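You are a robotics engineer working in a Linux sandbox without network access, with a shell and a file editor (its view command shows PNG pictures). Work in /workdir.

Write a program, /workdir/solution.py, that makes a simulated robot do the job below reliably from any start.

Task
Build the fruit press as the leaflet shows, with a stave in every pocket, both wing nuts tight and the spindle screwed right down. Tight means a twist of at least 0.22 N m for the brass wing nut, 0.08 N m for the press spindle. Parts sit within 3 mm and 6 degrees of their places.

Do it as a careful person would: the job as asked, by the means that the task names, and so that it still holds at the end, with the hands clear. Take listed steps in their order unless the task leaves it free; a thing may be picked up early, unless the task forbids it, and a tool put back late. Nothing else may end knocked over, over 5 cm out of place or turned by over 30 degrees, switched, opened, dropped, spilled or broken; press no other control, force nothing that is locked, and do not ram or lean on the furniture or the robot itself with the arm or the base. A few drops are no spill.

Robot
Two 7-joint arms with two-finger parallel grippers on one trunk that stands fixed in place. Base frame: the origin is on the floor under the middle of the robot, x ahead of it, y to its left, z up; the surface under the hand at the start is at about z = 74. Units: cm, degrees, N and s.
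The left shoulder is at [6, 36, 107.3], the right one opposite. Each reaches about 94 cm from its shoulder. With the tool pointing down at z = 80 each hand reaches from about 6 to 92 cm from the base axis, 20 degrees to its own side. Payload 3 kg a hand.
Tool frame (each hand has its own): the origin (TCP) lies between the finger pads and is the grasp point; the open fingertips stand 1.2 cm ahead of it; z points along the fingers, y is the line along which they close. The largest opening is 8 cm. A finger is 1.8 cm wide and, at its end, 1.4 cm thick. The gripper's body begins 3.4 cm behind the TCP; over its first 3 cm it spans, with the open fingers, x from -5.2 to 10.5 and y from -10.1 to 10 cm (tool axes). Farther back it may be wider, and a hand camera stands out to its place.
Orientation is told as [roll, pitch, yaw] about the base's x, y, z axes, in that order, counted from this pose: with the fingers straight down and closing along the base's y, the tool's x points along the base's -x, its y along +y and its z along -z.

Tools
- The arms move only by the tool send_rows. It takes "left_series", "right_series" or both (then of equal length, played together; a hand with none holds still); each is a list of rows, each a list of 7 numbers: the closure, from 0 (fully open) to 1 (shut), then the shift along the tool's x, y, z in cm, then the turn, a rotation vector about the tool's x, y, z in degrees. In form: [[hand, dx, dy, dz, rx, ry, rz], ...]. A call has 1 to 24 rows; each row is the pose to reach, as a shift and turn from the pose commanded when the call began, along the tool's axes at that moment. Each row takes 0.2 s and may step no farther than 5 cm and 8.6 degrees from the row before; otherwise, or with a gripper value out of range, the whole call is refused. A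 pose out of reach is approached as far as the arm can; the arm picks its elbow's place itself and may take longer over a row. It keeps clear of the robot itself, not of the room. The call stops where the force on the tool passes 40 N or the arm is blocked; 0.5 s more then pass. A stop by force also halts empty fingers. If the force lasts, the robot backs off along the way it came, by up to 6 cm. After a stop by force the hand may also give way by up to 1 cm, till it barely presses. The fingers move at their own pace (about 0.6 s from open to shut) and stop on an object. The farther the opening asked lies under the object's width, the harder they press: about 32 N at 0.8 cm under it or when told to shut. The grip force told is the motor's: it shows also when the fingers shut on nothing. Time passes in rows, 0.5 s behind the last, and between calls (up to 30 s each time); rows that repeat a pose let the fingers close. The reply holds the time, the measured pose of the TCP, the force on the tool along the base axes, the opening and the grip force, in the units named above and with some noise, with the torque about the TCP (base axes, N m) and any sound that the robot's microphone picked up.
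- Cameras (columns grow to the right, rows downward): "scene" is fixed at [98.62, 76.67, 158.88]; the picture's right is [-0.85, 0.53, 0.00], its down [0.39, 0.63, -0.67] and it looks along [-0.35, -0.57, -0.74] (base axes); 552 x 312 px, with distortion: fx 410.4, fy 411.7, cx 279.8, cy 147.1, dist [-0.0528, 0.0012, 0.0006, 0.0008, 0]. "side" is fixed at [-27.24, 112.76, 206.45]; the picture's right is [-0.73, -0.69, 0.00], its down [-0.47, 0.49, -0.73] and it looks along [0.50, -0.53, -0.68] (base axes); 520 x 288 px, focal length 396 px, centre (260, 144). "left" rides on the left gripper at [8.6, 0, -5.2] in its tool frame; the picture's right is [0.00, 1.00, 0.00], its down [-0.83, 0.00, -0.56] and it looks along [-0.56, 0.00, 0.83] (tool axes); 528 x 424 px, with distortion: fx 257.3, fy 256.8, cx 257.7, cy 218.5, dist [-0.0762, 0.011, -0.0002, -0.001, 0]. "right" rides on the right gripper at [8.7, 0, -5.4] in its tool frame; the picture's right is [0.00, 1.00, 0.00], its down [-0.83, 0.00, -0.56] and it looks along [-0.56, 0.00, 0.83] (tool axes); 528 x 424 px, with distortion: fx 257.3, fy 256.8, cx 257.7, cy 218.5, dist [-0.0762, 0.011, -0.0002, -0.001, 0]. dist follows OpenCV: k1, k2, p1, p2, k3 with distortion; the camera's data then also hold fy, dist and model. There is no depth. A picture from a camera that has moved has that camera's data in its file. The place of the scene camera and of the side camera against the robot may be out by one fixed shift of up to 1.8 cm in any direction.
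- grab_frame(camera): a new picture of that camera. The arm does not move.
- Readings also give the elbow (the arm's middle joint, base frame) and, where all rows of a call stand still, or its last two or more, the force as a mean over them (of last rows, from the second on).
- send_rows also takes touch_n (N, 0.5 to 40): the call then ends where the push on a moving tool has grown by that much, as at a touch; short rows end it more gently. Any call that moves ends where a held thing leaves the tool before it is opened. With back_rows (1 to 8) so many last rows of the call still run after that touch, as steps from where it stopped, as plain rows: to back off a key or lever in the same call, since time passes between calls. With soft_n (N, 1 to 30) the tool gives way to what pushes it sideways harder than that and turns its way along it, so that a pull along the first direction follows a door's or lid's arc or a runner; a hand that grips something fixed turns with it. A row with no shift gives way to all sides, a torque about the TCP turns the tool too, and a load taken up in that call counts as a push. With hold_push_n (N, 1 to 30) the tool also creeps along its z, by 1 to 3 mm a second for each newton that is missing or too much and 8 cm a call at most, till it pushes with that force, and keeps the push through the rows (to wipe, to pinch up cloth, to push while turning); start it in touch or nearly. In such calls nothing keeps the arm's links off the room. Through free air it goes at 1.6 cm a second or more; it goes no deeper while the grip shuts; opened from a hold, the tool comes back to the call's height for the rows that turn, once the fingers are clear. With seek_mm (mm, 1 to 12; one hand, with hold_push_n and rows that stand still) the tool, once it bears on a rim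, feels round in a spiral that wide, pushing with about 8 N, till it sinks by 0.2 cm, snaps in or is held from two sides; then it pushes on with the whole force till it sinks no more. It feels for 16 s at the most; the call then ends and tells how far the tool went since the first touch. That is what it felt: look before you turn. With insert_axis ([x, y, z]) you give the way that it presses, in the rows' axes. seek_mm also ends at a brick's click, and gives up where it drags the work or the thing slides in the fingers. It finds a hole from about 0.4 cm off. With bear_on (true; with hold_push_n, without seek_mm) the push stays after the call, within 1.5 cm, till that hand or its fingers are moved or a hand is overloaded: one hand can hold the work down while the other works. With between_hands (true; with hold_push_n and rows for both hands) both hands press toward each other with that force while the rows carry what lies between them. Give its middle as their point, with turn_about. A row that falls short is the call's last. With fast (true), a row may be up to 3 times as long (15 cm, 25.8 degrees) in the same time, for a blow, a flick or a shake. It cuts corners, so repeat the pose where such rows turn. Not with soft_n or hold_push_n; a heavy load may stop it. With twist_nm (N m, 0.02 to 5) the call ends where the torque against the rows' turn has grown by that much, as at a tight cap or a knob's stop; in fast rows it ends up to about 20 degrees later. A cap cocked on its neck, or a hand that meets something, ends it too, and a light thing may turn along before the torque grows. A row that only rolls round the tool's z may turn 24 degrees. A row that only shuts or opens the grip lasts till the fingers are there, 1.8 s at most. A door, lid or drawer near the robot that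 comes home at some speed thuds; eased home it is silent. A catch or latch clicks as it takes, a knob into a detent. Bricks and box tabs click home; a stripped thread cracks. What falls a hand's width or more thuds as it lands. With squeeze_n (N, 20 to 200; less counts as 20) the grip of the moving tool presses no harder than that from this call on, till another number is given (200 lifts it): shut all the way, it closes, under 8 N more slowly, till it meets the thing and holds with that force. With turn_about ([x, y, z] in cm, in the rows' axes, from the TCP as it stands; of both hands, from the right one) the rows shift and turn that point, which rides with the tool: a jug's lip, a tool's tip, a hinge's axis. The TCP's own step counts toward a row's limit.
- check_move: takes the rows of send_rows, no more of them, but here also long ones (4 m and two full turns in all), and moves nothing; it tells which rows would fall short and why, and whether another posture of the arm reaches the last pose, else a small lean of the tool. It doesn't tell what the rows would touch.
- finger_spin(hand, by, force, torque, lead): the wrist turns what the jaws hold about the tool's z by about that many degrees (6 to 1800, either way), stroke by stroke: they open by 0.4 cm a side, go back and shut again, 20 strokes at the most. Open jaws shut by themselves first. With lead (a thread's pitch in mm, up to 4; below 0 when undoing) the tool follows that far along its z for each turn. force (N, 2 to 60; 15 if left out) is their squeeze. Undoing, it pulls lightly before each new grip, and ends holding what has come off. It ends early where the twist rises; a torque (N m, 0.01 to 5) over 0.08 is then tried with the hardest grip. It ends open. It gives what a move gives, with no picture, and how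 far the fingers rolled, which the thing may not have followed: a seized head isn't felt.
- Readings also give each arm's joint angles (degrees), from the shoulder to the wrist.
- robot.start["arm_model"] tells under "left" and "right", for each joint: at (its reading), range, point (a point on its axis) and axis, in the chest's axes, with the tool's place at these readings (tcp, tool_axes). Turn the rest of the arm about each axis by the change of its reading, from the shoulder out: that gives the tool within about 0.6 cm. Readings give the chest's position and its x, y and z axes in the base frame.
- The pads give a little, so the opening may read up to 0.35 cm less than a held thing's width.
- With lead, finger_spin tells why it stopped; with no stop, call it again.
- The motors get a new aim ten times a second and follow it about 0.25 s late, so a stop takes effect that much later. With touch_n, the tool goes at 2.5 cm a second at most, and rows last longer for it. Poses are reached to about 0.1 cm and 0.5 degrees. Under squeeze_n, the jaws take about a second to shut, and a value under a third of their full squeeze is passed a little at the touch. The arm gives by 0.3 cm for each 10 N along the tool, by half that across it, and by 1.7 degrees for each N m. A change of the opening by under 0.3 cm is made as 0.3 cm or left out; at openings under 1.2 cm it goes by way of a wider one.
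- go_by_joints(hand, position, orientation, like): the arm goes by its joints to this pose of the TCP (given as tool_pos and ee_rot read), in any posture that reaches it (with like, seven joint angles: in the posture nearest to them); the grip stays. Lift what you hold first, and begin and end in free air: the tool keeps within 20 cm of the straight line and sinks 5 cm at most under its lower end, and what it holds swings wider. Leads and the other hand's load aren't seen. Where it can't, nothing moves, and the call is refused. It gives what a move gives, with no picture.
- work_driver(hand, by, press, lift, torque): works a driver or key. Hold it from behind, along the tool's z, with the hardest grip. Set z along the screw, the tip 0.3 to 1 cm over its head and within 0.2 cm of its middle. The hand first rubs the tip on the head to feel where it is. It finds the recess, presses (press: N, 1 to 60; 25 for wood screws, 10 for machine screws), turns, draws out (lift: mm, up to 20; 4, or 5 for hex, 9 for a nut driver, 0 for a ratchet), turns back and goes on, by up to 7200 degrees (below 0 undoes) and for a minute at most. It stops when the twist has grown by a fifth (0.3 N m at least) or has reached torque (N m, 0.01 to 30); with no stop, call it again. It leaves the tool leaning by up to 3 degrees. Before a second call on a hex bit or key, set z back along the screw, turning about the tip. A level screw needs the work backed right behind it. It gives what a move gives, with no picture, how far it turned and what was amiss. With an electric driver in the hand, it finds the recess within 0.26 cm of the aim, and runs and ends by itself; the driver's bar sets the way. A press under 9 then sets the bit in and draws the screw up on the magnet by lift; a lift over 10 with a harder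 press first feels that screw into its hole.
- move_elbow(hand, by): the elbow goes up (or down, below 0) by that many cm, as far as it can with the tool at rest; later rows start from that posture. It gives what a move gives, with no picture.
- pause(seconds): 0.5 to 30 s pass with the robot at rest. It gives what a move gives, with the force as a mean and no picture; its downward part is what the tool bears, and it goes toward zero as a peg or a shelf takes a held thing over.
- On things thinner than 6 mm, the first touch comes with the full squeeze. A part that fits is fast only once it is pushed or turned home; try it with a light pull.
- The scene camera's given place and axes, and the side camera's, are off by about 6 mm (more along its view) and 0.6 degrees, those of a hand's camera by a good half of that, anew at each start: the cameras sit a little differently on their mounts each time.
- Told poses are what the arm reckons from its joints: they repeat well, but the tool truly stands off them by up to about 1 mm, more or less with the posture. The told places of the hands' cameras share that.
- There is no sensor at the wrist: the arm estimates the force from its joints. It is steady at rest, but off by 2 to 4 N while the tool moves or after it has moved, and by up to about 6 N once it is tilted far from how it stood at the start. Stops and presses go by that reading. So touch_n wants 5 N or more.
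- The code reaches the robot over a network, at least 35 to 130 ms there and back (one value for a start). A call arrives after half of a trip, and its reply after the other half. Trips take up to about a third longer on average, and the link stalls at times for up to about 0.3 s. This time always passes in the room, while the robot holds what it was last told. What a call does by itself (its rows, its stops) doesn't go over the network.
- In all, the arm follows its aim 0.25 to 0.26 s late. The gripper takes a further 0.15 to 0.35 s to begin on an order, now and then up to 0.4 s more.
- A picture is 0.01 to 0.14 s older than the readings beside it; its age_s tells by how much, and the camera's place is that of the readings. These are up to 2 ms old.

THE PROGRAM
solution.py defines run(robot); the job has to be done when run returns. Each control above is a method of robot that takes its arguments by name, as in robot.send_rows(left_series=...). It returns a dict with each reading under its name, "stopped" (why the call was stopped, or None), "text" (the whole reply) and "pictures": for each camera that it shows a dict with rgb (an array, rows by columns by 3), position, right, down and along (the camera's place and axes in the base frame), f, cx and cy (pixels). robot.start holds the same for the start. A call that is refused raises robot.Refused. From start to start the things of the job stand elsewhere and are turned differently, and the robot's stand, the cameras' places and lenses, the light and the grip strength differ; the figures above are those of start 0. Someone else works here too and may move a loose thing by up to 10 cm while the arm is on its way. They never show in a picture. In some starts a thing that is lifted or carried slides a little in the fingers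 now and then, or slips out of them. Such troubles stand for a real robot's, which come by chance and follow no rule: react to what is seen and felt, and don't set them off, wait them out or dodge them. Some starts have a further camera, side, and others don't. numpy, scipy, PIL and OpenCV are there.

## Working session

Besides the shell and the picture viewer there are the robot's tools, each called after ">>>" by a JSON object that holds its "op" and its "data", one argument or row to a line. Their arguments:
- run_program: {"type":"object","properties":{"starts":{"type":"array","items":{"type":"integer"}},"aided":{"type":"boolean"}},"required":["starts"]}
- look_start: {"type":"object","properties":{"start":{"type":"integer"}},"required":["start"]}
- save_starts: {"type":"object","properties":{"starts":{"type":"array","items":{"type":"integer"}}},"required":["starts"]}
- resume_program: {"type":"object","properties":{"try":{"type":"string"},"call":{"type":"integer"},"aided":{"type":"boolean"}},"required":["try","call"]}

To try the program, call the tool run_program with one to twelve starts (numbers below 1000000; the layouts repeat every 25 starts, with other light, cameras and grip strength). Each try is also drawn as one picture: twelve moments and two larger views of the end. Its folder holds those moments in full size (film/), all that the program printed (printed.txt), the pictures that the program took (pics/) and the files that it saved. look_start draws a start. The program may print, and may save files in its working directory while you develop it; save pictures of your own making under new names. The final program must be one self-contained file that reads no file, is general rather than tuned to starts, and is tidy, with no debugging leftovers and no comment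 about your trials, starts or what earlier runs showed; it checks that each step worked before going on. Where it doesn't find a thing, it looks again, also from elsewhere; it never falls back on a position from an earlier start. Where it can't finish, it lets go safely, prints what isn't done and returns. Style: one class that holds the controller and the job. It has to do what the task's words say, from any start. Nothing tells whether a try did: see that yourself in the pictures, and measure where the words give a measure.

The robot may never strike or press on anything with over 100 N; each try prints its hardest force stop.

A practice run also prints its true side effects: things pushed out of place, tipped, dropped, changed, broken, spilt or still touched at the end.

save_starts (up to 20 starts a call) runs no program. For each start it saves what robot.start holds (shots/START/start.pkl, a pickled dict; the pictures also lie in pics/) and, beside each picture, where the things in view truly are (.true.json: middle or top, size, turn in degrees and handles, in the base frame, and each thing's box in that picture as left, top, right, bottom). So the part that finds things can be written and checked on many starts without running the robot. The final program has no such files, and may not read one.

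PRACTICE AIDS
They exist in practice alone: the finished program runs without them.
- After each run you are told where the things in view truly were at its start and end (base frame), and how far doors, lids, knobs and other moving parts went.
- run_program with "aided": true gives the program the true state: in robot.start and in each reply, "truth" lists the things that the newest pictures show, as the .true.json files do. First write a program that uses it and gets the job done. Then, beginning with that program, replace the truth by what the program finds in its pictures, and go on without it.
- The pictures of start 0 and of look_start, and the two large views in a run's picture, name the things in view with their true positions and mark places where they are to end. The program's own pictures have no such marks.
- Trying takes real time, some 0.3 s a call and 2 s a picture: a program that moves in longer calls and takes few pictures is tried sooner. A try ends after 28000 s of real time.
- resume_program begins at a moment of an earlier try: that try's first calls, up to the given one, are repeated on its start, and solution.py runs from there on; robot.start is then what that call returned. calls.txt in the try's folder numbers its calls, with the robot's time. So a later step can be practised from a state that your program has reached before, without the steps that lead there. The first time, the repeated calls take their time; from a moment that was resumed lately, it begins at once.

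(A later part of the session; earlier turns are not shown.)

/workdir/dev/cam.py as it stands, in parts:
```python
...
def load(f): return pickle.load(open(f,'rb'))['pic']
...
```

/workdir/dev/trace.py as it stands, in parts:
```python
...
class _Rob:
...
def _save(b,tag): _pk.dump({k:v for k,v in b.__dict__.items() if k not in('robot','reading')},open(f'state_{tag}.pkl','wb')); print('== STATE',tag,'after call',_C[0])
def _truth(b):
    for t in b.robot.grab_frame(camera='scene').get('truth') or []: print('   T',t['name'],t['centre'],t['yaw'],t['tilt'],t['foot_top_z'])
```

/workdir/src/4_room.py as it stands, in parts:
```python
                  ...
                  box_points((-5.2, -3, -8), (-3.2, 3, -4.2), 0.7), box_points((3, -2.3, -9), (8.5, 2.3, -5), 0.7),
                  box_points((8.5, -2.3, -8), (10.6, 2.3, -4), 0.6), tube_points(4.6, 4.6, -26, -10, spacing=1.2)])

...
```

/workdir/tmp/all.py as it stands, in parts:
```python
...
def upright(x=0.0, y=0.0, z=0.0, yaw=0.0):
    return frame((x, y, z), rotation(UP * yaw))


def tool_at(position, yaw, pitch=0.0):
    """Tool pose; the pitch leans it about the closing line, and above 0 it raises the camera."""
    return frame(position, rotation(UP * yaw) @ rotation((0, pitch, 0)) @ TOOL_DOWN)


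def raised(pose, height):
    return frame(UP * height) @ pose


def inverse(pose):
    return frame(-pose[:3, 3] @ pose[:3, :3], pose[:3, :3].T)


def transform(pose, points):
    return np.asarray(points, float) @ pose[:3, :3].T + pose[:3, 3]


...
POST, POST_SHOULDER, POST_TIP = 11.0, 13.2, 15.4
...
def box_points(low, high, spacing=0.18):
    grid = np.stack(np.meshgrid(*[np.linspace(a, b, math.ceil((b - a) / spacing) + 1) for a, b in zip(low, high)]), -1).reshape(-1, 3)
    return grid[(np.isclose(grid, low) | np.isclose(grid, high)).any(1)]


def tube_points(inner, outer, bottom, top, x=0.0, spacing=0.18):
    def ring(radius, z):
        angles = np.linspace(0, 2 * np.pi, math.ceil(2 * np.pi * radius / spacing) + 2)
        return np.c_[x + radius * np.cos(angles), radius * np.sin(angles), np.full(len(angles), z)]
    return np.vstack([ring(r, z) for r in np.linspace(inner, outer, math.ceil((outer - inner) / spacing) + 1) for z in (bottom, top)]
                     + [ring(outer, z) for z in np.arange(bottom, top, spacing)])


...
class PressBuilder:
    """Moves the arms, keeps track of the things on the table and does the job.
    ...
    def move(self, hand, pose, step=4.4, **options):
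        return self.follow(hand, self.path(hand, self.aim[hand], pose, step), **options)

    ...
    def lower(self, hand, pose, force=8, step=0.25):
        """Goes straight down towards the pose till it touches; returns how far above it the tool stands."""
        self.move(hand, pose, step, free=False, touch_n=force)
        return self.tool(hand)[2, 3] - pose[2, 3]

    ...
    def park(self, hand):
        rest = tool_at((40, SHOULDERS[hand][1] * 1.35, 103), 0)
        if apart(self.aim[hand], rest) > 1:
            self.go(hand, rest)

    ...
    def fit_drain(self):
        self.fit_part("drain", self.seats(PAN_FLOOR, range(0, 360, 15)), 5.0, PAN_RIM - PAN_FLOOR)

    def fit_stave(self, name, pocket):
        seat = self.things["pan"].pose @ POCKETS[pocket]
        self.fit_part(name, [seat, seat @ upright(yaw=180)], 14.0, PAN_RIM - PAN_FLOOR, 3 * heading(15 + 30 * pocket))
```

```bash
cd /workdir && cat src/5_arms.py src/6_eyes.py
```

```text
class PressBuilder:
    """Moves the arms, keeps track of the things on the table and does the job.

    A step that finds that something went wrong raises RuntimeError; it is then tried again from a new look.
    """

    def __init__(self, robot):
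        self.robot, self.reading = robot, robot.start
        self.aim = {hand: self.tool(hand) for hand in SHOULDERS}
        self.opening = {hand: 8.0 for hand in SHOULDERS}
        self.lens = {hand: SimpleNamespace(mount=np.zeros(6), table_hue=None) for hand in SHOULDERS}
        self.things = {}
        self.load = None
        self.front = None
        self.pan_hand = None

    # ------------------------------------------------------------ arms

    def tool(self, hand):
        axes = Rotation.from_euler("xyz", self.reading[hand + "_ee_rot"], degrees=True).as_matrix()
        return frame(self.reading[hand + "_tool_pos"], axes @ TOOL_DOWN)

    def gap(self, hand):
        return self.reading[hand + "_finger_gap"]

    def send(self, hand, steps, **options):
        """One call of rows, given as poses in the frame of the present aim; returns why it stopped."""
        rows = [[1 - self.opening[hand] / 8, *step[:3, 3].tolist(), *rotvec(step).tolist()] for step in steps]
        self.reading = self.robot.send_rows(**{hand + "_series": rows}, **options)
        return self.reading["stopped"] or ("out of reach" if "out of reach" in self.reading["text"] else None)

    def follow(self, hand, poses, free=True, **options):
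        """Takes the tool through closely spaced poses; returns why it stopped early, or None.

        In free air half of the error that remains is taken into the aim, so that the next move makes up for it.
        """
        while poses:
            start = self.aim[hand]
            steps = [inverse(start) @ pose for pose in poses[:24]]
            count = next((k for k, step in enumerate(steps) if np.linalg.norm(rotvec(step)) > 100), len(steps))
            stopped = self.send(hand, steps[:count], **options)
            reached, poses = poses[count - 1], poses[count:]
            if not stopped:
                self.aim[hand] = between(reached, self.tool(hand), 0.5) if free else reached
            elif "touch_n" in options and apart(start, reached) < 0.2:
                self.aim[hand] = raised(reached, self.tool(hand)[2, 3] - reached[2, 3])
            else:
                self.aim[hand] = self.tool(hand)
            self.check_load(hand)
            if stopped:
                return stopped
        return None

    def check_load(self, hand):
        if self.load and self.load.hand == hand and self.gap(hand) < self.load.gap - 0.35:
            name, self.load = self.load.name, None
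            self.things[name].pose = None
            raise RuntimeError(f"the {name} slipped out of the fingers")

    def path(self, hand, start, end, step=4.4):
        """Poses from start to end along a straight line, turning the way round that the wrist allows."""
        def wrist_yaw(pose):
            natural = bearing(pose[:3, 3] - SHOULDERS[hand]) + WRIST_MIDDLE[hand] + wrist_of(hand, pose)[1]
            return natural + wrapped(yaw_of(pose) - natural)
        first, last = wrist_yaw(start), wrist_yaw(end)
        level = [frame(pose[:3, 3], rotation(-UP * yaw) @ pose[:3, :3]) for pose, yaw in ((start, first), (end, last))]
        turn = math.hypot(last - first, np.linalg.norm(rotvec(level[1] @ inverse(level[0]))))
        count = max(1, math.ceil(np.linalg.norm(end[:3, 3] - start[:3, 3]) / step), math.ceil(turn / 7))
        return [nudged(between(*level, share), np.r_[0, 0, 0, UP * (first + share * (last - first))])
                for share in np.arange(1, count + 1) / count]

    def move(self, hand, pose, step=4.4, **options):
        return self.follow(hand, self.path(hand, self.aim[hand], pose, step), **options)

    def settle(self, hand, pose, lever=0.0):
        """Goes to a nearby pose and corrects till a point that far ahead of the TCP is where it should be."""
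        for _ in range(4):
            if self.move(hand, pose):
                raise RuntimeError("the hand was stopped on its way")
            miss = transform(self.tool(hand), UP * lever) - transform(pose, UP * lever)
            if np.linalg.norm(miss[:2]) < 0.04:
                break

    def lower(self, hand, pose, force=8, step=0.25):
        """Goes straight down towards the pose till it touches; returns how far above it the tool stands."""
        self.move(hand, pose, step, free=False, touch_n=force)
        return self.tool(hand)[2, 3] - pose[2, 3]

    def grip(self, hand, opening):
        self.opening[hand] = min(opening, 8.0)
        self.send(hand, [np.eye(4)])
        return self.gap(hand)

    def headroom(self, hand, tool, terrain):
        """How far the hand and its load are above everything near them."""
        points = arm_points(hand, tool, max(self.opening[hand], self.gap(hand)))
        if self.load and self.load.hand == hand:
            points = np.vstack([points, transform(tool @ self.load.hold, SOLIDS[self.things[self.load.name].kind][::7])])
        return (points[:, 2] - np.maximum(terrain.wide[cells(points)], TABLE)).min()

    def travel(self, hand, goal):
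        """Up, across above everything on the way, and down to the goal."""
        self.park("left" if hand == "right" else "right")
        self.go(hand, goal)

    def go(self, hand, goal):
        terrain = self.terrain()
        for _ in range(3):
            start = self.aim[hand]
            stops = [start, goal]
            if apart(start, goal) > 6 and lean_of(start) > 5 and slack(hand, tool_at(start[:3, 3], yaw_of(start))) < 1:
                stops.insert(1, self.drawn_in(hand, start))
            if apart(start, goal) > 6 and lean_of(goal) > 5 and slack(hand, tool_at(goal[:3, 3], yaw_of(goal))) < 1:
                stops.insert(-1, self.drawn_in(hand, goal))
            way = [start] + [pose for a, b in zip(stops, stops[1:]) for pose in self.path(hand, a, b)]
            needed = max(pose[2, 3] + 2.0 - self.headroom(hand, pose, terrain) for pose in way)
            way = [raised(pose, max(0.0, needed - pose[2, 3])) for pose in way]
            poses = [pose for a, b in zip([start] + way, way + [goal]) if not np.allclose(a, b, atol=1e-3)
                     for pose in self.path(hand, a, b, 4.6)]
            stopped = self.follow(hand, poses)
            if not stopped:
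                return
            if stopped != "out of reach":
                break
        raise RuntimeError(f"the {hand} hand was stopped on its way: {stopped}")

    @staticmethod
    def drawn_in(hand, pose):
        """The pose brought near enough to the shoulder to stand the tool upright."""
        outward = (pose[:3, 3] - SHOULDERS[hand]) * (1, 1, 0)
        return tool_at(pose[:3, 3] - outward * max(0.0, 1 - 76 / np.linalg.norm(outward)), yaw_of(pose))

    def park(self, hand):
        rest = tool_at((40, SHOULDERS[hand][1] * 1.35, 103), 0)
        if apart(self.aim[hand], rest) > 1:
            self.go(hand, rest)

    # ------------------------------------------------------------ eyes

    def known(self, *without):
        """The things whose place is known, apart from the one in the hand and those named."""
        return [thing for name, thing in self.things.items()
                if thing.pose is not None and name not in without and not (self.load and self.load.name == name)]

    def terrain(self, *without):
        return terrain_of(self.known(*without))

    def cover(self, near, *without):
        """Points on whatever may hide something near a pose from a camera."""
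        points = [transform(thing.pose, SOLIDS[thing.kind]) for thing in self.known("leaflet", *without) if apart(thing.pose, near) < 24]
        if self.load and self.load.name not in without:
            points.append(transform(self.tool(self.load.hand) @ self.load.hold, SOLIDS[self.things[self.load.name].kind]))
        return np.vstack(points) if points else None

    def look(self, hand):
        self.send(hand, [np.eye(4)])
        self.check_load(hand)
        picture = self.robot.grab_frame(camera=hand)["pictures"][hand]
        return make_view(picture, self.lens[hand], self.tool(hand), self.gap(hand))

    def look_at(self, hand, point, distance=24.0, turn=0.0, aside=0.0, pitches=(12, 0, -10, -20, -30)):
        """A picture of a point from the side that is turned so far from the shoulder's; None if the arm can't get there."""
        terrain = self.terrain()
        for pitch in pitches:
            tool = tool_at(point, bearing(point - SHOULDERS[hand]) + turn, pitch)
            tool = tool @ frame((0, aside, 0) - CAMERA - distance * CAMERA_AXIS)
            tool = raised(tool, max(0.0, 2.0 - self.headroom(hand, tool, terrain)))
            if slack(hand, tool) > 0.5:
                self.travel(hand, tool)
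                return self.look(hand)
        return None

    def overview(self, sway=0.0):
        """Two pictures of the table from each hand; the sway moves the places that they are taken from."""
        views = []
        for hand, side in (("right", -1), ("left", 1)):
            for camera, pitch in (((50 + sway, side * (20 - sway), 120 - sway), 14), ((62 - sway, side * (42 + sway), 116), 8)):
                self.travel(hand, tool_at(camera, 0, pitch) @ frame(-CAMERA))
                views.append(self.look(hand))
            if self.lens[hand].table_hue is None:
                self.lens[hand].table_hue = table_hue(views[-2:])
        return views

    def note(self, name, kind, pose):
        self.things.setdefault(name, SimpleNamespace(kind=kind, pose=None, fitted=False)).pose = pose

    def recognise(self, views):
        """Finds every thing on the table in the overview, the large ones first so that they can't be taken for small ones."""
        self.front, self.things = table_front(views), {}
        region = (self.front + 1, 103, -72, 68)
        for kind, room in (("pan", 0), ("leaflet", 0), ("beam", 1), ("hoop", 4), ("rack", 5), ("plate", 3), ("block", 2.5),
                           ("drain", 3.5), ("nut", 1), ("lying spindle", 0.1)):
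            distance = self.terrain().distance
            if kind == "leaflet":
                matches = detect(views, kind, (self.things["pan"].pose[0, 3] + 8, 115, -30, 45), yaws=np.arange(-14, 15, 2))
            else:
                matches = detect(views, kind, region, 2, lambda at: distance[cells(at)] >= room)
            pose = matches[0][1]
            if kind == "nut":
                self.note("first nut", kind, pose)
                self.note("second nut", kind, matches[1][1])
            elif kind == "lying spindle":
                self.note("spindle", "spindle", pose @ SPINDLE_LYING)
            else:
                self.note(kind, kind, pose)
            if kind == "rack":
                pose = upright(*pose[:3, 3], 90 + wrapped(yaw_of(pose) - 90, 180))
                self.things["rack"].pose = pose
                for k, slot in enumerate(SLOTS):
                    self.note(f"stave {k + 1}", "stave", pose @ slot)

    def empty_pockets(self):
        filled = [thing.pose for thing in self.things.values() if thing.kind == "stave" and thing.fitted]
        return [k for k in range(12) if all(apart(self.things["pan"].pose @ POCKETS[k], pose) > 1 for pose in filled)]

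    def shift_press(self, pose):
        """Notes a new pose of the pan and of all that is fitted to it."""
        change = pose @ inverse(self.things["pan"].pose)
        for name, thing in self.things.items():
            if name == "pan" or thing.fitted:
                thing.pose = change @ thing.pose

    def fit_pan(self, views, mount_spread=None):
        """Measures the pan where it was last seen; tells whether it is there."""
        pan, spread = self.things["pan"].pose, (1, 1, 0, 0, 0, 4)
        rim, cover = [(pan_edges(self.empty_pockets()), "R")], self.cover(pan)
        for rough in (False, True) if mount_spread is None else (True,):
            pose = pan
            if rough:
                pose, _, mount = fit(views, lambda eye: edges_of("pan", eye), pan, spread, (16, 11, 7, 4, 3), cover=cover, mount_spread=mount_spread)
                if mount_spread is not None:
                    views[0].lens.mount = mount
            pose, share, mount = fit(views, lambda eye: rim, pose, spread, (3, 2.5, 2, 1.5), cover=cover, mount_spread=mount_spread)
            if share > 0.7:
                self.shift_press(pose)
                if mount_spread is not None:
                    views[0].lens.mount = mount
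                return True
        return False

    def calibrate(self, hand):
        """Finds how the hand's camera sits on its mount, from pictures of the pan taken all round."""
        middle, way = transform(self.things["pan"].pose, UP * PAN_RIM), np.sign(WRIST_MIDDLE[hand])
        views = [self.look_at(hand, middle, distance, way * turn, aside, pitches)
                 for turn, distance, aside, pitches in ((-85, 24, 0, (12, 0)), (0, 23, 10, (0, -10, -20)), (0, 27, -10, (0, -10, -20)),
                                                        (85, 24, 0, (12, 0)), (170, 23, 9, (15, 25)), (170, 26, -9, (25, 15)))]
        views = [view for view in views if view]
        if len(views) < 3 or not self.fit_pan(views, (0.5, 0.5, 0.7, 0.5, 0.5, 0.5)):
            raise RuntimeError("the pan is not where it was seen")

    def measure(self, name, views, reaches=(9, 6, 4, 3, 2, 1.5)):
        """Measures a loose thing where it was last seen; tells whether it is there."""
        thing = self.things[name]
        turn = 0 if thing.kind in ("drain", "plate") else 8
        pose, share, _ = fit(views, lambda eye: edges_of(thing.kind, eye), thing.pose, (1, 1, 0.03, 0, 0, turn), reaches,
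                             cover=self.cover(thing.pose, name))
        if share > 0.55:
            thing.pose = pose
        return share > 0.55

    def measure_load(self, view):
        """Measures how the part sits in the fingers; tells whether it was seen."""
        load = self.load
        kind, hold = self.things[load.name].kind, load.hold

        def shape(eye):
            return [(placed(hold, edges), name) for edges, name in edges_of(kind, transform(inverse(hold), eye))]
        pose, share, _ = fit([view], shape, view.tool, (0.3, 0.1, 0.2, 0.5, 3, 0.7), (10, 7, 5, 3, 2), view.tool[:3, :3])
        if share > 0.55:
            load.hold = inverse(view.tool) @ pose @ hold
        return share > 0.55
```

```bash
cd /workdir && cat src/7_handling.py src/8_job.py dev/trace.py dev/x1.py dev/off.py mk.sh; ls runs/010_start0 runs/010_start0/film | head -80
```

```text
    # ------------------------------------------------------------ handling

    def plan(self, name, goals, grasps=None, pose=None):
        """The easiest way to take a thing from its pose to one of the goals, or None."""
        thing, terrain = self.things[name], self.terrain(name)
        pose = thing.pose if pose is None else pose
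        picks = [(grasp.cost + awkwardness(hand, pose @ grasp.tool, grasp.opening, terrain), hand, grasp)
                 for hand in SHOULDERS for grasp in grasps or grasps_of(thing.kind)]
        best = SimpleNamespace(cost=math.inf)
        for cost, hand, grasp in sorted(picks, key=lambda pick: pick[0]):
            if cost >= best.cost:
                break
            for goal in goals:
                total = cost + awkwardness(hand, goal @ grasp.tool, grasp.width + 0.7, terrain)
                if total < best.cost:
                    best = SimpleNamespace(cost=total, hand=hand, grasp=grasp, goal=goal)
        return best if best.cost < math.inf else None

    def take(self, name, plan):
        """Looks at the thing from just above its grasp, then grips it."""
        thing, hand, grasp = self.things[name], plan.hand, plan.grasp
        self.opening[hand] = 8.0
        self.travel(hand, raised(thing.pose @ grasp.tool, 6.5))
        if not self.measure(name, [self.look(hand)]):
            thing.pose = None
            raise RuntimeError(f"the {name} is not where it was seen")
        tool = thing.pose @ grasp.tool
        self.opening[hand] = grasp.opening
        self.settle(hand, raised(tool, 3))
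        if self.lower(hand, tool, 10, 0.5) > 0.3:
            self.move(hand, raised(tool, 7))
            raise RuntimeError(f"the hand met something above the {name}")
        self.settle(hand, tool)
        if abs(self.grip(hand, 0) - grasp.width + 0.1) > 0.35:
            self.grip(hand, grasp.opening)
            self.move(hand, raised(tool, 7))
            thing.pose = None
            raise RuntimeError(f"the fingers missed the {name}")
        hold = inverse(self.tool(hand)) @ thing.pose
        hold[1, 3] = inverse(grasp.tool)[1, 3]
        self.load = SimpleNamespace(name=name, hand=hand, hold=hold, gap=self.gap(hand))
        self.move(hand, raised(tool, 2.5), 0.8)

    def let_go(self, rise=4.0):
        """Opens the fingers a little and takes the hand straight up."""
        load, self.load = self.load, None
        self.things[load.name].pose = self.tool(load.hand) @ load.hold
        self.grip(load.hand, load.gap + 0.8)
        self.move(load.hand, raised(self.aim[load.hand], rise), 1.5)

    def free_spots(self, name, hand):
        """Places on the table with room for a thing, the handiest first."""
        thing, terrain = self.things[name], self.terrain(name)
        radius = np.hypot(*SOLIDS[thing.kind][:, :2].T).max()
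        spots = np.array([(x, y) for x in np.arange(self.front + radius + 2, 90, 2.0) for y in range(-52, 53, 2)])
        room = terrain.distance[cells(spots)] - radius
        stretch = np.linalg.norm(spots - SHOULDERS[hand][:2], axis=1)
        cost = np.maximum(9 - room, 0) * 4 + np.maximum(stretch - 70, 0) * 4 + np.linalg.norm(spots - thing.pose[:2, 3], axis=1)
        order = np.argsort(cost)
        return spots[order][(room[order] > 1.5) & (stretch[order] < 78)]

    def set_down(self, goal):
        """Puts the load on the table."""
        hand = self.load.hand
        self.travel(hand, raised(goal @ inverse(self.load.hold), 2.0))
        self.lower(hand, raised(goal @ inverse(self.load.hold), -0.8), 6)
        name = self.load.name
        self.let_go()
        self.things[name].pose = goal

    def fetch(self, name, goals):
        """Takes a thing so that it can be brought to one of the goals, and returns that goal.

        Where no such hold can be had, it first moves the thing to a better place.
        """
        plan = self.plan(name, goals)
        if plan is None:
            self.bring_near(name, goals)
            plan = self.plan(name, goals)
        if plan is None:
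            raise RuntimeError(f"the {name} can't be reached")
        self.take(name, plan)
        return plan.goal

    def bring_near(self, name, goals):
        thing = self.things[name]
        hand = min(SHOULDERS, key=lambda side: np.linalg.norm(thing.pose[:3, 3] - SHOULDERS[side]))
        for x, y in self.free_spots(name, hand)[:60:4]:
            for turn in (0, 45, -45, 90):
                spot = upright(x, y, TABLE, yaw_of(thing.pose) + turn)
                plan = self.plan(name, [spot])
                if plan and self.plan(name, goals, pose=spot):
                    self.take(name, plan)
                    return self.set_down(spot)
        raise RuntimeError(f"the {name} can't be reached")

    def present(self, seat, height, aside=(0, 0, 0)):
        """Brings the load above its seat in the pan's frame, and measures both the load and the pan from there."""
        hand = self.load.hand
        self.travel(hand, raised(self.things["pan"].pose @ frame(aside) @ seat @ inverse(self.load.hold), height))
        view = self.look(hand)
        if not self.measure_load(view):
            raise RuntimeError(f"the {self.load.name} is not seen in the fingers")
        if not self.fit_pan([view]):
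            raise RuntimeError("the pan is not where it was seen")

    def insert(self, goal, depth, step=0.1, force=8, short=0.0):
        """Lowers the load into a close fit of that depth; where it lands on the rim, it tries again a little aside."""
        hand, tool = self.load.hand, goal @ inverse(self.load.hold)
        lever = float(transform(self.load.hold, UP * 0)[2])
        ring = [(0, 0), (0, 0), (1, 0), (-1, 0), (0, 1), (0, -1), (1, 1), (-1, -1), (1, -1), (-1, 1), (2, 0), (-2, 0), (0, 2), (0, -2)]
        for a, b in ring:
            tried = nudged(tool, np.r_[a * step, b * step, 0, 0, 0, 0], goal[:3, :3])
            self.settle(hand, raised(tried, depth + 0.35), lever)
            if self.lower(hand, raised(tried, short - 0.15), force) < 0.5:
                return
        raise RuntimeError(f"the {self.load.name} does not go in")

    # ------------------------------------------------------------ the job

    def workplace(self):
        """The easiest slide of the pan to where the left hand reaches every pocket and the right hand both posts."""
        pan, others = self.things["pan"].pose, self.terrain("pan")
        outline = SOLIDS["pan"][SOLIDS["pan"][:, 2] == 0][::6]

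        def room(pose):
            return others.distance[cells(transform(pose, outline))].min()

        def cost(pose):
            posts = transform(pose, [(POST, 0, 0), (-POST, 0, 0)])
            right = np.linalg.norm((posts - SHOULDERS["right"])[:, :2], axis=1).max()
            left = np.linalg.norm((pose[:3, 3] - SHOULDERS["left"])[:2]) + POCKET_RADIUS
            edge = transform(pose, outline)[:, 0].min() - self.front
            if max(right, left) > 78.5 or edge < 0.5:
                return math.inf
            return (0.4 * max(0, right - 73) ** 2 + 0.4 * max(0, left - 73) ** 2 + 0.5 * max(0, 6 - room(pose)) ** 2 + max(0, 3 - edge) ** 2
                    + 0.25 * apart(pose, pan) + abs(wrapped(yaw_of(pose) - yaw_of(pan))) / 20)

        poses = [nudged(pan, np.r_[dx, dy, 0, 0, 0, turn]) for dx in range(-26, 5, 2) for dy in range(-16, 13, 2) for turn in range(-90, 91, 15)]
        costs = np.array([cost(pose) for pose in poses])
        if cost(pan) < costs.min() + 2:
            return None
        with_pan = self.terrain()
        for k in np.argsort(costs)[:min(300, np.isfinite(costs).sum())]:
            way = [between(pan, poses[k], share) for share in np.linspace(0, 1, 16)]
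            if min(room(pose) for pose in way) < min(1.5, room(pan) - 0.2):
                continue
            holds = [(grasp.cost + awkwardness(hand, pan @ grasp.tool, grasp.opening, with_pan)
                      + max(awkwardness(hand, pose @ grasp.tool, grasp.opening, others) for pose in way[::3]), hand, grasp)
                     for hand in SHOULDERS for grasp in grasps_of("pan")]
            effort, hand, grasp = min(holds, key=lambda hold: hold[0])
            if effort < math.inf:
                return SimpleNamespace(hand=hand, grasp=grasp, goal=poses[k])
        raise RuntimeError("there is no place for the pan that both hands reach")

    def place_pan(self):
        """Slides the pan with the fingers spread in its well, taking most of its weight off the table."""
        plan = self.workplace()
        if plan is None:
            return
        hand, grasp, pan = plan.hand, plan.grasp, self.things["pan"]
        self.opening[hand] = 8.0
        self.travel(hand, raised(pan.pose @ grasp.tool, 13))
        if not self.fit_pan([self.look(hand)], (0.3, 0.3, 0.7, 0.3, 0.3, 0.3)):
            raise RuntimeError("the pan is not where it was seen")
        self.opening[hand] = grasp.opening
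        self.settle(hand, raised(pan.pose @ grasp.tool, 3))
        if self.lower(hand, pan.pose @ grasp.tool, 10, 0.5) > 0.3:
            raise RuntimeError("the hand met something above the pan")
        self.grip(hand, 8.0)
        self.move(hand, raised(self.aim[hand], 0.6), 0.3, free=False)
        steps = math.ceil(max(apart(pan.pose, plan.goal) / 0.8, abs(wrapped(yaw_of(plan.goal) - yaw_of(pan.pose))) / 3))
        hold = inverse(pan.pose) @ self.aim[hand]
        self.follow(hand, [between(pan.pose, plan.goal, k / steps) @ hold for k in range(1, steps + 1)], free=False)
        self.move(hand, raised(self.aim[hand], -0.6), 0.3, free=False)
        moved = self.tool(hand) @ inverse(grasp.tool)
        self.shift_press(upright(*moved[:2, 3], TABLE, yaw_of(moved)))
        self.grip(hand, grasp.opening)
        self.move(hand, raised(self.aim[hand], 5))

    def seats(self, height, yaws):
        return [self.things["pan"].pose @ upright(z=height, yaw=yaw) for yaw in yaws]

    def fit_part(self, name, goals, height, depth, aside=(0, 0, 0), **options):
        """Fetches a part, lowers it into one of the goals and lets go."""
        seat = inverse(self.things["pan"].pose) @ self.fetch(name, goals)
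        self.present(seat, height, aside)
        self.insert(self.things["pan"].pose @ seat, depth, **options)
        self.let_go()
        self.things[name].pose, self.things[name].fitted = self.things["pan"].pose @ seat, True

    def fit_drain(self):
        self.fit_part("drain", self.seats(PAN_FLOOR, range(0, 360, 15)), 5.0, PAN_RIM - PAN_FLOOR)

    def fit_stave(self, name, pocket):
        seat = self.things["pan"].pose @ POCKETS[pocket]
        self.fit_part(name, [seat, seat @ upright(yaw=180)], 14.0, PAN_RIM - PAN_FLOOR, 3 * heading(15 + 30 * pocket))


# ======== dev only: tracing
import pickle as _pk, time as _time, traceback as _tb
np.set_printoptions(precision=2,suppress=True,linewidth=170)
def _x(p): return None if p is None else np.r_[p[:3,3],yaw_of(p),lean_of(p)].round(2)
_N=[0]; _C=[0]
class _Rob:
    def __init__(s,r): s._r=r; s.start=r.start; s.Refused=r.Refused; s.pic=None; s.truth=None
    def __getattr__(s,n):
        f=getattr(s._r,n)
        def g(**k):
            o=f(**k); _C[0]+=1
            if n=='grab_frame': s.pic=o['pictures'][k['camera']]; s.truth=o.get('truth')
            ex=[x for x in o['text'].split('\n') if not x.startswith(('left_','right_','clock','chest','left joints','right joints','stops so far'))]
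            if n not in('grab_frame','check_move') and ex and not('touch_n' in k and len(ex)==1 and 'grown' in ex[0]): print('      !!',_C[0],n,[e[:260] for e in ex])
            return o
        return g
def _wrap(name,fmt):
    f=getattr(PressBuilder,name,None)
    if f is None: return
    def g(s,*a,**k):
        r=f(s,*a,**k); print(fmt(s,r,*a,**k)); return r
    setattr(PressBuilder,name,g)
_look=PressBuilder.look
def _lk(s,hand):
    v=_look(s,hand); _N[0]+=1
    _pk.dump({'pic':s.robot.pic,'read':{k:x for k,x in s.reading.items() if k!='pictures'},'truth':s.robot.truth,'mount':s.lens[hand].mount,'hue':s.lens[hand].table_hue,'things':s.things,'load':s.load,'front':s.front},open(f'v{_N[0]:03d}_{hand}.pkl','wb'))
    return v
PressBuilder.look=_lk
_fit=fit
def fit(*a,**k):
    r=_fit(*a,**k); print(f'     v{_N[0]} fit share {r[1]:.2f} moved',r[0][:3,3]-a[2][:3,3],rotvec(r[0]@inverse(a[2])),'' if r[2] is None else r[2]); return r
def _st(s,h): l=s.reading; return f"c{_C[0]} t{l['clock']} {h[0]} {_x(s.tool(h))} F{l.get(h+'_mean force',l[h+'_contact_force'])} M{l[h+'_torque']} gap {l[h+'_finger_gap']}"
_wrap('lower',lambda s,r,h,p,*a,**k:f"    lower left {r:.2f} err {s.tool(h)[:2,3]-p[:2,3]} {rotvec(s.tool(h)@inverse(p))} "+_st(s,h)+(' stop' if s.reading['stopped'] else ''))
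_wrap('take',lambda s,r,n,p:f"  took {n} cost {p.cost:.1f} at {_x(s.things[n].pose)} "+_st(s,p.hand))
_wrap('measure_load',lambda s,r,v:f"    hold {s.load.hold[:3,3]} {rotvec(s.load.hold@frame(axes=TOOL_DOWN))}")
_wrap('fit_pan',lambda s,r,*a:f"    pan {r} {_x(s.things['pan'].pose)}")
def _save(b,tag): _pk.dump({k:v for k,v in b.__dict__.items() if k not in('robot','reading')},open(f'state_{tag}.pkl','wb')); print('== STATE',tag,'after call',_C[0])
def _truth(b):
    for t in b.robot.grab_frame(camera='scene').get('truth') or []: print('   T',t['name'],t['centre'],t['yaw'],t['tilt'],t['foot_top_z'])
def run(robot):
    b=PressBuilder(_Rob(robot)); views=b.overview(); b.recognise(views)
    for n,t in b.things.items():
        if t.kind!='stave': print(n,_x(t.pose))
    b.place_pan(); print(_x(b.things['pan'].pose)); 
    b.calibrate('right'); b.calibrate('left'); pan=b.things['pan'].pose; b.recognise(views); b.things['pan'].pose=pan; _save(b,'cal')
    b.fit_drain(); _save(b,'drain')
    for k in range(12): b.fit_stave(f'stave {k+1}',(k+6)%12)
    _save(b,'staves'); b.park('left'); _truth(b)
# offline helpers
import glob,pickle,json,sys,time
import os
_src=''.join(open(_f).read() for _f in sorted(glob.glob('/workdir/src/[0-9]*.py'))); _fn=f'/workdir/tmp/all.py'; open(_fn,'w').write(_src); exec(compile(_src,_fn,'exec'))
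np.set_printoptions(precision=3,suppress=True,linewidth=170)
def toolof(r,h): return frame(r[h+'_tool_pos'],Rotation.from_euler('xyz',r[h+'_ee_rot'],degrees=True).as_matrix()@TOOL_DOWN)
def lenses(): return {h:SimpleNamespace(mount=np.zeros(6),table_hue=np.zeros(2)) for h in ('left','right')}
def loadv(f,ls=None):
    f=sorted(glob.glob(f))[0]; d=pickle.load(open(f,'rb')); h='left' if '_left' in f else 'right'
    if ls is None:
        l=SimpleNamespace(mount=d['mount'],table_hue=d['hue'])
    else: l=ls[h]
    v=make_view(d['pic'],l,toolof(d['read'],h),d['read'][h+'_finger_gap']); v.hand=h; v.d=d; return v
def tile(ims,cols,out):
    H=max(i.shape[0] for i in ims); W=max(i.shape[1] for i in ims)
    ims=[cv2.copyMakeBorder(i,0,H-i.shape[0],0,W-i.shape[1],0) for i in ims]
    while len(ims)%cols: ims.append(np.zeros_like(ims[0]))
    cv2.imwrite(out,np.vstack([np.hstack(ims[k:k+cols]) for k in range(0,len(ims),cols)]))
def draw(v,shape,pose,sc=3,pad=25,hidden=None):
    im=cv2.resize(v.rgb[:,:,::-1].astype(np.uint8),None,fx=sc,fy=sc,interpolation=cv2.INTER_CUBIC); U=[]; eye=camera_pose(v)[:3,3]
    for E,ch in shape(transform(inverse(pose),eye)):
        P=transform(pose,E[:,:3]); px=project(v,P); ok=in_sight(v,px)
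        if hidden: ok&=~hidden(P,eye)
        uv=(px+0.5)*sc-0.5; U.append(uv[ok])
        for u,o in zip(uv,ok): cv2.circle(im,(int(round(u[0])),int(round(u[1]))),1,(0,255,0) if o else (255,0,0),-1)
    U=np.vstack(U)
    if not len(U): return im[:50,:50]
    lo=np.maximum(U.min(0)-pad,0).astype(int); hi=(U.max(0)+pad).astype(int)
    return im[lo[1]:hi[1],lo[0]:hi[0]]
def xyz(p): return np.r_[p[:3,3],yaw_of(p),lean_of(p)].round(2)
#!/bin/bash
# mk.sh [experiment]: builds solution.py; with an experiment file adds tracing
cd /workdir; if [ -z "$1" ]; then cat src/[0-9]*.py > solution.py; else cat src/[0-9]*.py dev/trace.py "$@" > solution.py; fi; python3 -m py_compile solution.py && wc -l solution.py
runs/010_start0:
calls.txt
film
film.png
pics
printed.txt
solution.py
state_cal.pkl
v001_right.pkl
v002_right.pkl
v003_left.pkl
v004_left.pkl
v005_left.pkl
v006_right.pkl
v007_right.pkl
v008_right.pkl
v009_right.pkl
v010_right.pkl
v011_right.pkl
v012_left.pkl
v013_left.pkl
v014_left.pkl
v015_left.pkl
v016_left.pkl
v017_left.pkl
v018_left.pkl
v019_left.pkl

runs/010_start0/film:
00_0s.png
01_11s.png
02_31s.png
03_42s.png
04_54s.png
05_69s.png
06_91s.png
07_107s.png
08_124s.png
09_138s.png
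10_153s.png
11_162s.png
```

View /workdir/runs/010_start0/film.png

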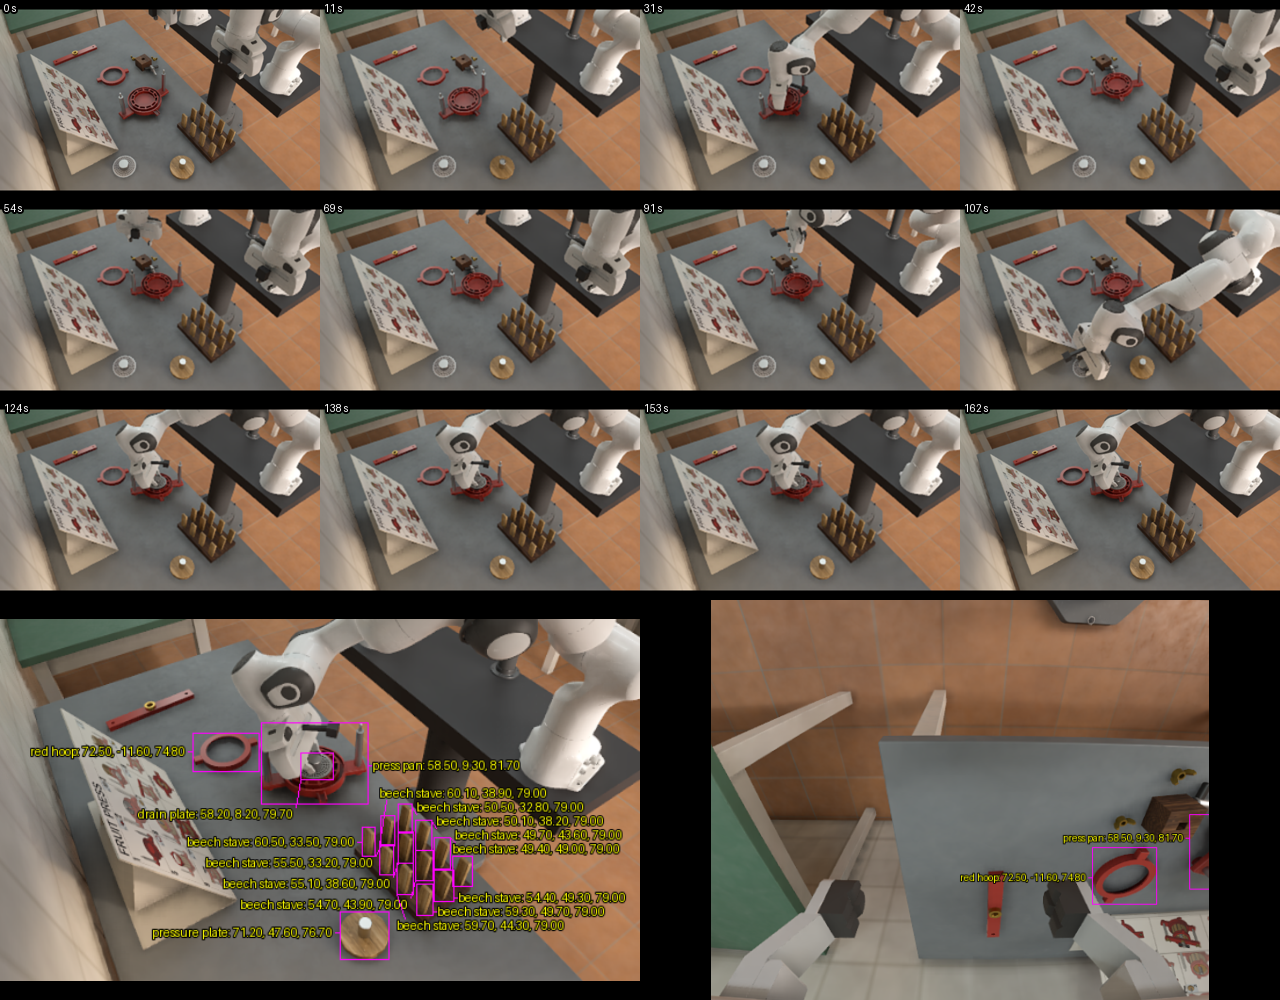

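```bash
cd /workdir && cut -c1-260 runs/010_start0/printed.txt | tail -70
```

```text
plate [71.5 47.5 74.   0.   0. ]
block [ 55.25 -10.75  74.     0.     0.  ]
drain [89.   35.75 74.    0.    0.  ]
first nut [  57.25  -18.25   74.   -255.      0.  ]
second nut [49.75 52.5  74.   90.    0.  ]
spindle [  53.57  -74.78   75.15 -195.     90.  ]
     v5 fit share 1.00 moved [ 0.23 -0.3   0.  ] [ 0.    0.   -1.05] [ 0.01  0.05 -0.7  -0.14 -0.04 -0.04]
     v5 fit share 1.00 moved [0.07 0.03 0.  ] [ 0.    0.   -0.24] [-0.01  0.09 -0.77 -0.22  0.14  0.1 ]
    pan True [68.3  13.23 74.    6.7   0.  ]
    lower left -0.02 err [-0.02 -0.05] [ 0.24 -0.19  0.1 ] c20 t25.7 l [ 68.28  13.18  78.63 -38.2    0.3 ] F[-0.1, 0.2, 1.2] M[-0.22, 0.01, 0.15] gap 3.2
[ 58.05   7.96  74.   -21.3    0.  ]
     v11 fit share 0.98 moved [-0.07  0.12  0.  ] [0.   0.   4.14] [ 0.07 -0.03  0.11  0.27 -0.13  0.08]
     v11 fit share 1.00 moved [-0.  0.  0.] [ 0.    0.   -0.28] [ 0.06 -0.17  0.03 -0.05 -0.09  0.01]
    pan True [ 57.98   8.08  74.   -17.43   0.  ]
     v17 fit share 1.00 moved [-0.03 -0.04  0.  ] [0.   0.   0.07] [-0.12 -0.32 -0.98 -0.16 -0.07  0.19]
     v17 fit share 1.00 moved [-0.01  0.    0.  ] [0.   0.   0.04] [-0.11 -0.38 -1.06 -0.34 -0.1   0.17]
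    pan True [ 57.94   8.05  74.   -17.33   0.  ]
== STATE cal after call 66
     v18 fit share 0.72 moved [-0.12 -0.22 -0.11] [0. 0. 0.] 
    lower left -0.01 err [-0.01  0.05] [0.  0.  0.1] c72 t106.2 l [  89.12   35.58   75.98 -179.9    30.  ] F[-0.4, 1.0, 0.8] M[0.03, 0.06, 0.02] gap 5.59
  took drain cost 4.2 at [89.13 35.53 73.89  0.    0.  ] c78 t112.1 l [  89.13   35.55   78.52 -179.9    30.  ] F[-0.3, 1.3, 0.7] M[0.0, 0.26, 0.02] gap 3.56
     v19 fit share 0.97 moved [-0.04  0.04  0.08] [-0.88 -0.85  0.01] 
    hold [-1.04  0.    1.74] [  48.42   -0.08 -173.29]
     v19 fit share 1.00 moved [ 0.06 -0.03  0.  ] [0.   0.   0.01] 
    pan True [ 58.     8.01  74.   -17.32   0.  ]
      !! 85 send_rows ["stopped in row 4 (left hand): the force on the tool changed by as much as was asked; the commanded pose now lies on the row's line, as far along as the tool got"]
    lower left 1.82 err [-0.06  0.02] [ 0.16 -0.36 -0.08] c85 t122.8 l [ 57.96   8.02  80.7  -47.31  31.1 ] F[-14.2, 4.2, 9.0] M[-0.63, -2.42, 0.01] gap 3.56 stop
      !! 90 send_rows ['stopped in row 2 (left hand): the force on the tool passed its limit at 40 N (the readings are from after the stop); the commanded pose is now the measured one']
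    lower left 1.99 err [ 0.05 -0.08] [-0.31 -0.44 -0.02] c90 t126.7 l [ 58.07   7.92  80.87 -47.25  30.7 ] F[-0.1, -1.7, -4.2] M[0.15, 0.08, 0.02] gap 3.56 stop
      !! 95 send_rows ["stopped in row 3 (left hand): the force on the tool changed by as much as was asked; the commanded pose now lies on the row's line, as far along as the tool got"]
    lower left 1.71 err [-0.03 -0.03] [-0.28 -0.18 -0.02] c95 t130.9 l [ 57.92   8.04  80.59 -47.25  30.9 ] F[-14.2, 2.7, 9.6] M[-0.61, -2.39, 0.22] gap 3.56 stop
      !! 97 send_rows ["stopped in row 2 (left hand): the force on the tool changed by as much as was asked; the commanded pose now lies on the row's line, as far along as the tool got"]
    lower left 2.05 err [-0.03 -0.08] [-0.16 -0.31 -0.02] c97 t132.7 l [ 58.05   7.85  80.93 -47.25  30.9 ] F[-18.0, 4.2, 22.6] M[-1.27, -4.21, -0.07] gap 3.56 stop
      !! 99 send_rows ["stopped in row 3 (left hand): the force on the tool changed by as much as was asked; the commanded pose now lies on the row's line, as far along as the tool got"]
    lower left 1.80 err [ 0.02 -0.02] [-0.29 -0.9   0.08] c99 t134.5 l [ 57.96   7.91  80.68 -47.15  30.4 ] F[-2.2, -1.3, -2.7] M[0.1, -0.07, 0.04] gap 3.56 stop
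      !! 102 send_rows ["stopped in row 3 (left hand): the force on the tool changed by as much as was asked; the commanded pose now lies on the row's line, as far along as the tool got"]
    lower left 2.02 err [ 0.02 -0.03] [-0.09 -0.82  0.02] c102 t137.2 l [ 58.11   8.04  80.9  -47.21  30.61] F[-1.0, -0.9, -0.1] M[0.1, 0.17, -0.2] gap 3.56 stop
      !! 105 send_rows ["stopped in row 4 (left hand): the force on the tool changed by as much as was asked; the commanded pose now lies on the row's line, as far along as the tool got"]
    lower left 1.60 err [ 0.06 -0.03] [-0.28 -0.77  0.13] c105 t140.2 l [ 57.93   7.98  80.48 -47.1   30.5 ] F[-2.1, -0.4, -1.2] M[-0.03, -0.04, -0.04] gap 3.56 stop
      !! 109 send_rows ["stopped in row 2 (left hand): the force on the tool changed by as much as was asked; the commanded pose now lies on the row's line, as far along as the tool got"]
    lower left 2.07 err [ 0.04 -0.05] [-0.1  -0.37  0.03] c109 t143.5 l [ 58.2    7.94  80.95 -47.2   30.9 ] F[0.1, -2.0, -1.9] M[0.08, 0.23, 0.03] gap 3.56 stop
      !! 111 send_rows ["stopped in row 3 (left hand): the force on the tool changed by as much as was asked; the commanded pose now lies on the row's line, as far along as the tool got"]
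    lower left 1.83 err [0.02 0.03] [ 0.02  0.09 -0.02] c111 t145.3 l [ 58.04   8.17  80.71 -47.25  31.3 ] F[-0.9, -1.5, -1.6] M[0.26, 0.14, -0.08] gap 3.56 stop
      !! 116 send_rows ["stopped in row 3 (left hand): the force on the tool changed by as much as was asked; the commanded pose now lies on the row's line, as far along as the tool got"]
    lower left 1.88 err [-0.05 -0.07] [-0.33 -0.7   0.18] c116 t149.4 l [ 57.96   7.79  80.76 -47.05  30.5 ] F[-2.1, 0.4, -1.5] M[-0.05, 0.15, -0.15] gap 3.56 stop
      !! 120 send_rows ["stopped in row 4 (left hand): the force on the tool changed by as much as was asked; the commanded pose now lies on the row's line, as far along as the tool got"]
    lower left 1.64 err [-0.03  0.01] [0.16 0.23 0.08] c120 t153.1 l [ 57.85   8.16  80.52 -47.15  31.5 ] F[-0.6, -1.7, -1.8] M[0.15, 0.08, -0.15] gap 3.56 stop
      !! 122 send_rows ["stopped in row 3 (left hand): the force on the tool changed by as much as was asked; the commanded pose now lies on the row's line, as far along as the tool got"]
    lower left 1.83 err [-0.06  0.02] [-0.44 -1.04  0.18] c122 t155.1 l [ 58.09   7.87  80.71 -47.05  30.2 ] F[0.2, -0.9, 0.7] M[0.05, 0.17, -0.14] gap 3.56 stop
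      !! 124 send_rows ["stopped in row 4 (left hand): the force on the tool changed by as much as was asked; the commanded pose now lies on the row's line, as far along as the tool got"]
    lower left 1.67 err [ 0.01 -0.04] [-0.57 -0.45  0.28] c124 t157.3 l [ 57.88   7.82  80.55 -46.95  30.5 ] F[0.1, -2.9, -1.8] M[0.19, 0.15, 0.01] gap 3.56 stop
      !! 129 send_rows ["stopped in row 5 (left hand): the force on the tool changed by as much as was asked; the commanded pose now lies on the row's line, as far along as the tool got"]
    lower left 1.48 err [ 0.02 -0.07] [-0.48 -0.84  0.28] c129 t161.9 l [ 58.18   8.07  80.36 -46.95  30.3 ] F[0.9, -3.8, -4.4] M[0.32, 0.24, 0.03] gap 3.56 stop
Traceback (most recent call last):
  File "solution.py", line 1094, in run
    b.fit_drain(); _save(b,'drain')
    ~~~~~~~~~~~^^
  File "solution.py", line 1042, in fit_drain
    self.fit_part("drain", self.seats(PAN_FLOOR, range(0, 360, 15)), 5.0, PAN_RIM - PAN_FLOOR)
    ~~~~~~~~~~~~~^^^^^^^^^^^^^^^^^^^^^^^^^^^^^^^^^^^^^^^^^^^^^^^^^^^^^^^^^^^^^^^^^^^^^^^^^^^^^
  File "solution.py", line 1037, in fit_part
    self.insert(self.things["pan"].pose @ seat, depth, **options)
    ~~~~~~~~~~~^^^^^^^^^^^^^^^^^^^^^^^^^^^^^^^^^^^^^^^^^^^^^^^^^^
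  File "solution.py", line 966, in insert
    raise RuntimeError(f"the {self.load.name} does not go in")
RuntimeError: the drain does not go in
```

```bash
cd /workdir && cat > tmp/c1.py <<'E'
exec(open('/workdir/dev/off.py').read())
pan=upright(58.0,8.01,74,-17.32)
for tcp,F,M in (([57.96,8.02,80.7],[-14.2,4.2,9.0],[-0.63,-2.42,0.01]),([58.05,7.85,80.93],[-18,4.2,22.6],[-1.27,-4.21,-.07]),([57.92,8.04,80.59],[-14.2,2.7,9.6],[-.61,-2.39,.22])):
    T=tool_at(tcp,-47.25,31)
    tip=transform(pan,(POST,0,POST_TIP)); r=(tip-T[:3,3])/100
    print('tip in tool',transform(inverse(T),tip),'torque if at tip',np.cross(r,F),'read',M,'normal in tool',np.array(F)@T[:3,:3]/np.linalg.norm(F))
E
python3 tmp/c1.py; ls runs/004_start0 runs/004_start0/pics 2>/dev/null | head -40; ls start0/pics
```

```text
tip in tool [ -3.72    5.511 -12.385] torque if at tip [-0.661 -2.184 -0.024] read [-0.63, -2.42, 0.01] normal in tool [ 0.897 -0.437 -0.067]
tip in tool [ -3.679   5.56  -12.092] torque if at tip [-1.06  -3.887 -0.122] read [-1.27, -4.21, -0.07] normal in tool [ 0.848 -0.355 -0.394]
tip in tool [ -3.699   5.527 -12.501] torque if at tip [-0.555 -2.267 -0.184] read [-0.61, -2.39, 0.22] normal in tool [ 0.859 -0.495 -0.129]
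runs/004_start0:
calls.txt
film
film.png
pics
printed.txt
solution.py
v001_right_leaf.pkl
v002_right_leaf.pkl
v003_right_leaf.pkl
v004_right_leaf.pkl
v005_right_leaf.pkl
v006_right_leaf.pkl
v007_right_spindle.pkl
v008_right_spindle.pkl
v009_right_spindle.pkl
v010_right_spindle.pkl
v011_right_nut.pkl
v012_right_nut.pkl
v013_right_nut.pkl
v014_right_hoop.pkl
v015_right_hoop.pkl
v016_right_beam.pkl
v017_right_beam.pkl
v018_left_pan.pkl
v019_left_pan.pkl
v020_left_pan.pkl
v021_left_pan.pkl
v022_left_rack.pkl
v023_left_rack.pkl
v024_left_rack.pkl
v025_left_pp.pkl
v026_left_pp.pkl
v027_left_drain.pkl

runs/004_start0/pics:
000_left.json
000_left.png
000_right.json
000_right.png
000_left.json
000_left.png
000_right.json
000_right.png
000_scene.json
000_scene.png
000_side.json
000_side.png
```

```bash
cd /workdir && python3 - <<'E'
import re
p='src/4_room.py'; s=open(p).read()
s=s.replace("""box_points((8.5, -2.3, -8), (10.6, 2.3, -4), 0.6), tube_points(4.6, 4.6, -26, -10, spacing=1.2)])""",
"""box_points((8.5, -2.3, -8), (10.6, 2.3, -4), 0.6), box_points((-4, -9.5, -16), (4, 9.5, -10)),
                  tube_points(4.8, 4.8, -26, -10, spacing=0.8)])""").replace("box_points((-4, -9.5, -16), (4, 9.5, -10))","box_points((-4, -9.5, -16), (4, 9.5, -10), 0.8)")
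open(p,'w').write(s)
p='src/7_handling.py'; s=open(p).read()
s=s.replace("""            if self.lower(hand, raised(tried, short - 0.15), force) < 0.5:
                return
""","""            left = self.lower(hand, raised(tried, short - 0.15), force)
            if left < 0.5:
                return
            self.move(hand, raised(self.aim[hand], 0.5), free=False)
""")
open(p,'w').write(s)
p='dev/trace.py'; s=open(p).read()
s=s.replace("'grown' in ex[0]","'as much as was asked' in ex[0]")
s+='''def _load(robot,path):
    b=PressBuilder(_Rob(robot)); b.__dict__.update(_pk.load(open(path,'rb'))); return b
'''
open(p,'w').write(s)
E
cat > dev/x2.py <<'E'
def run(robot):
    b=_load(robot,'/workdir/runs/010_start0/state_cal.pkl'); _C[0]=66
    b.things['second nut'].pose=upright(47.7,-11.9,74,0); b.things['spindle'].pose=None
    b.fit_drain(); _save(b,'drain')
    for k in range(12): b.fit_stave(f'stave {k+1}',(k+6)%12)
    _save(b,'staves'); b.park('left'); _truth(b)
E
./mk.sh dev/x2.py; cat shots/0/pics/000_scene.true.json 2>/dev/null | python3 -c "
import json,sys
d=json.load(sys.stdin)
for t in (d if isinstance(d,list) else d['things']):
    if 'stave' not in t['name']: print(t)
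"; cat runs/010_start0/calls.txt | sed -n 64,68p | cut -c1-150
```

```text
1098 solution.py
{'name': 'press pan', 'centre': [67.7, 14.7, 81.7], 'size': [25.6, 17.6, 15.4], 'yaw': -173.0, 'tilt': 0, 'foot_top_z': [74.0, 89.4], 'box': [204, 103, 291, 189]}
{'name': 'drain plate', 'centre': [89.2, 35.8, 75.3], 'size': [8.7, 8.7, 2.6], 'yaw': 173.0, 'tilt': 0, 'foot_top_z': [74.0, 76.6], 'box': [194, 252, 234, 290]}
{'name': 'red hoop', 'centre': [72.5, -11.6, 74.8], 'size': [12.8, 16.8, 1.7], 'yaw': -95.0, 'tilt': 0, 'foot_top_z': [74.0, 75.7], 'box': [166, 98, 223, 131]}
{'name': 'pressure plate', 'centre': [71.2, 47.6, 76.7], 'size': [9.1, 9.1, 5.4], 'yaw': -87.0, 'tilt': 0, 'foot_top_z': [74.0, 79.4], 'box': [293, 252, 335, 293]}
64 93.1 s send_rows
65 93.9 s send_rows
66 93.9 s grab_frame
67 101.3 s send_rows
68 102.1 s send_rows
```

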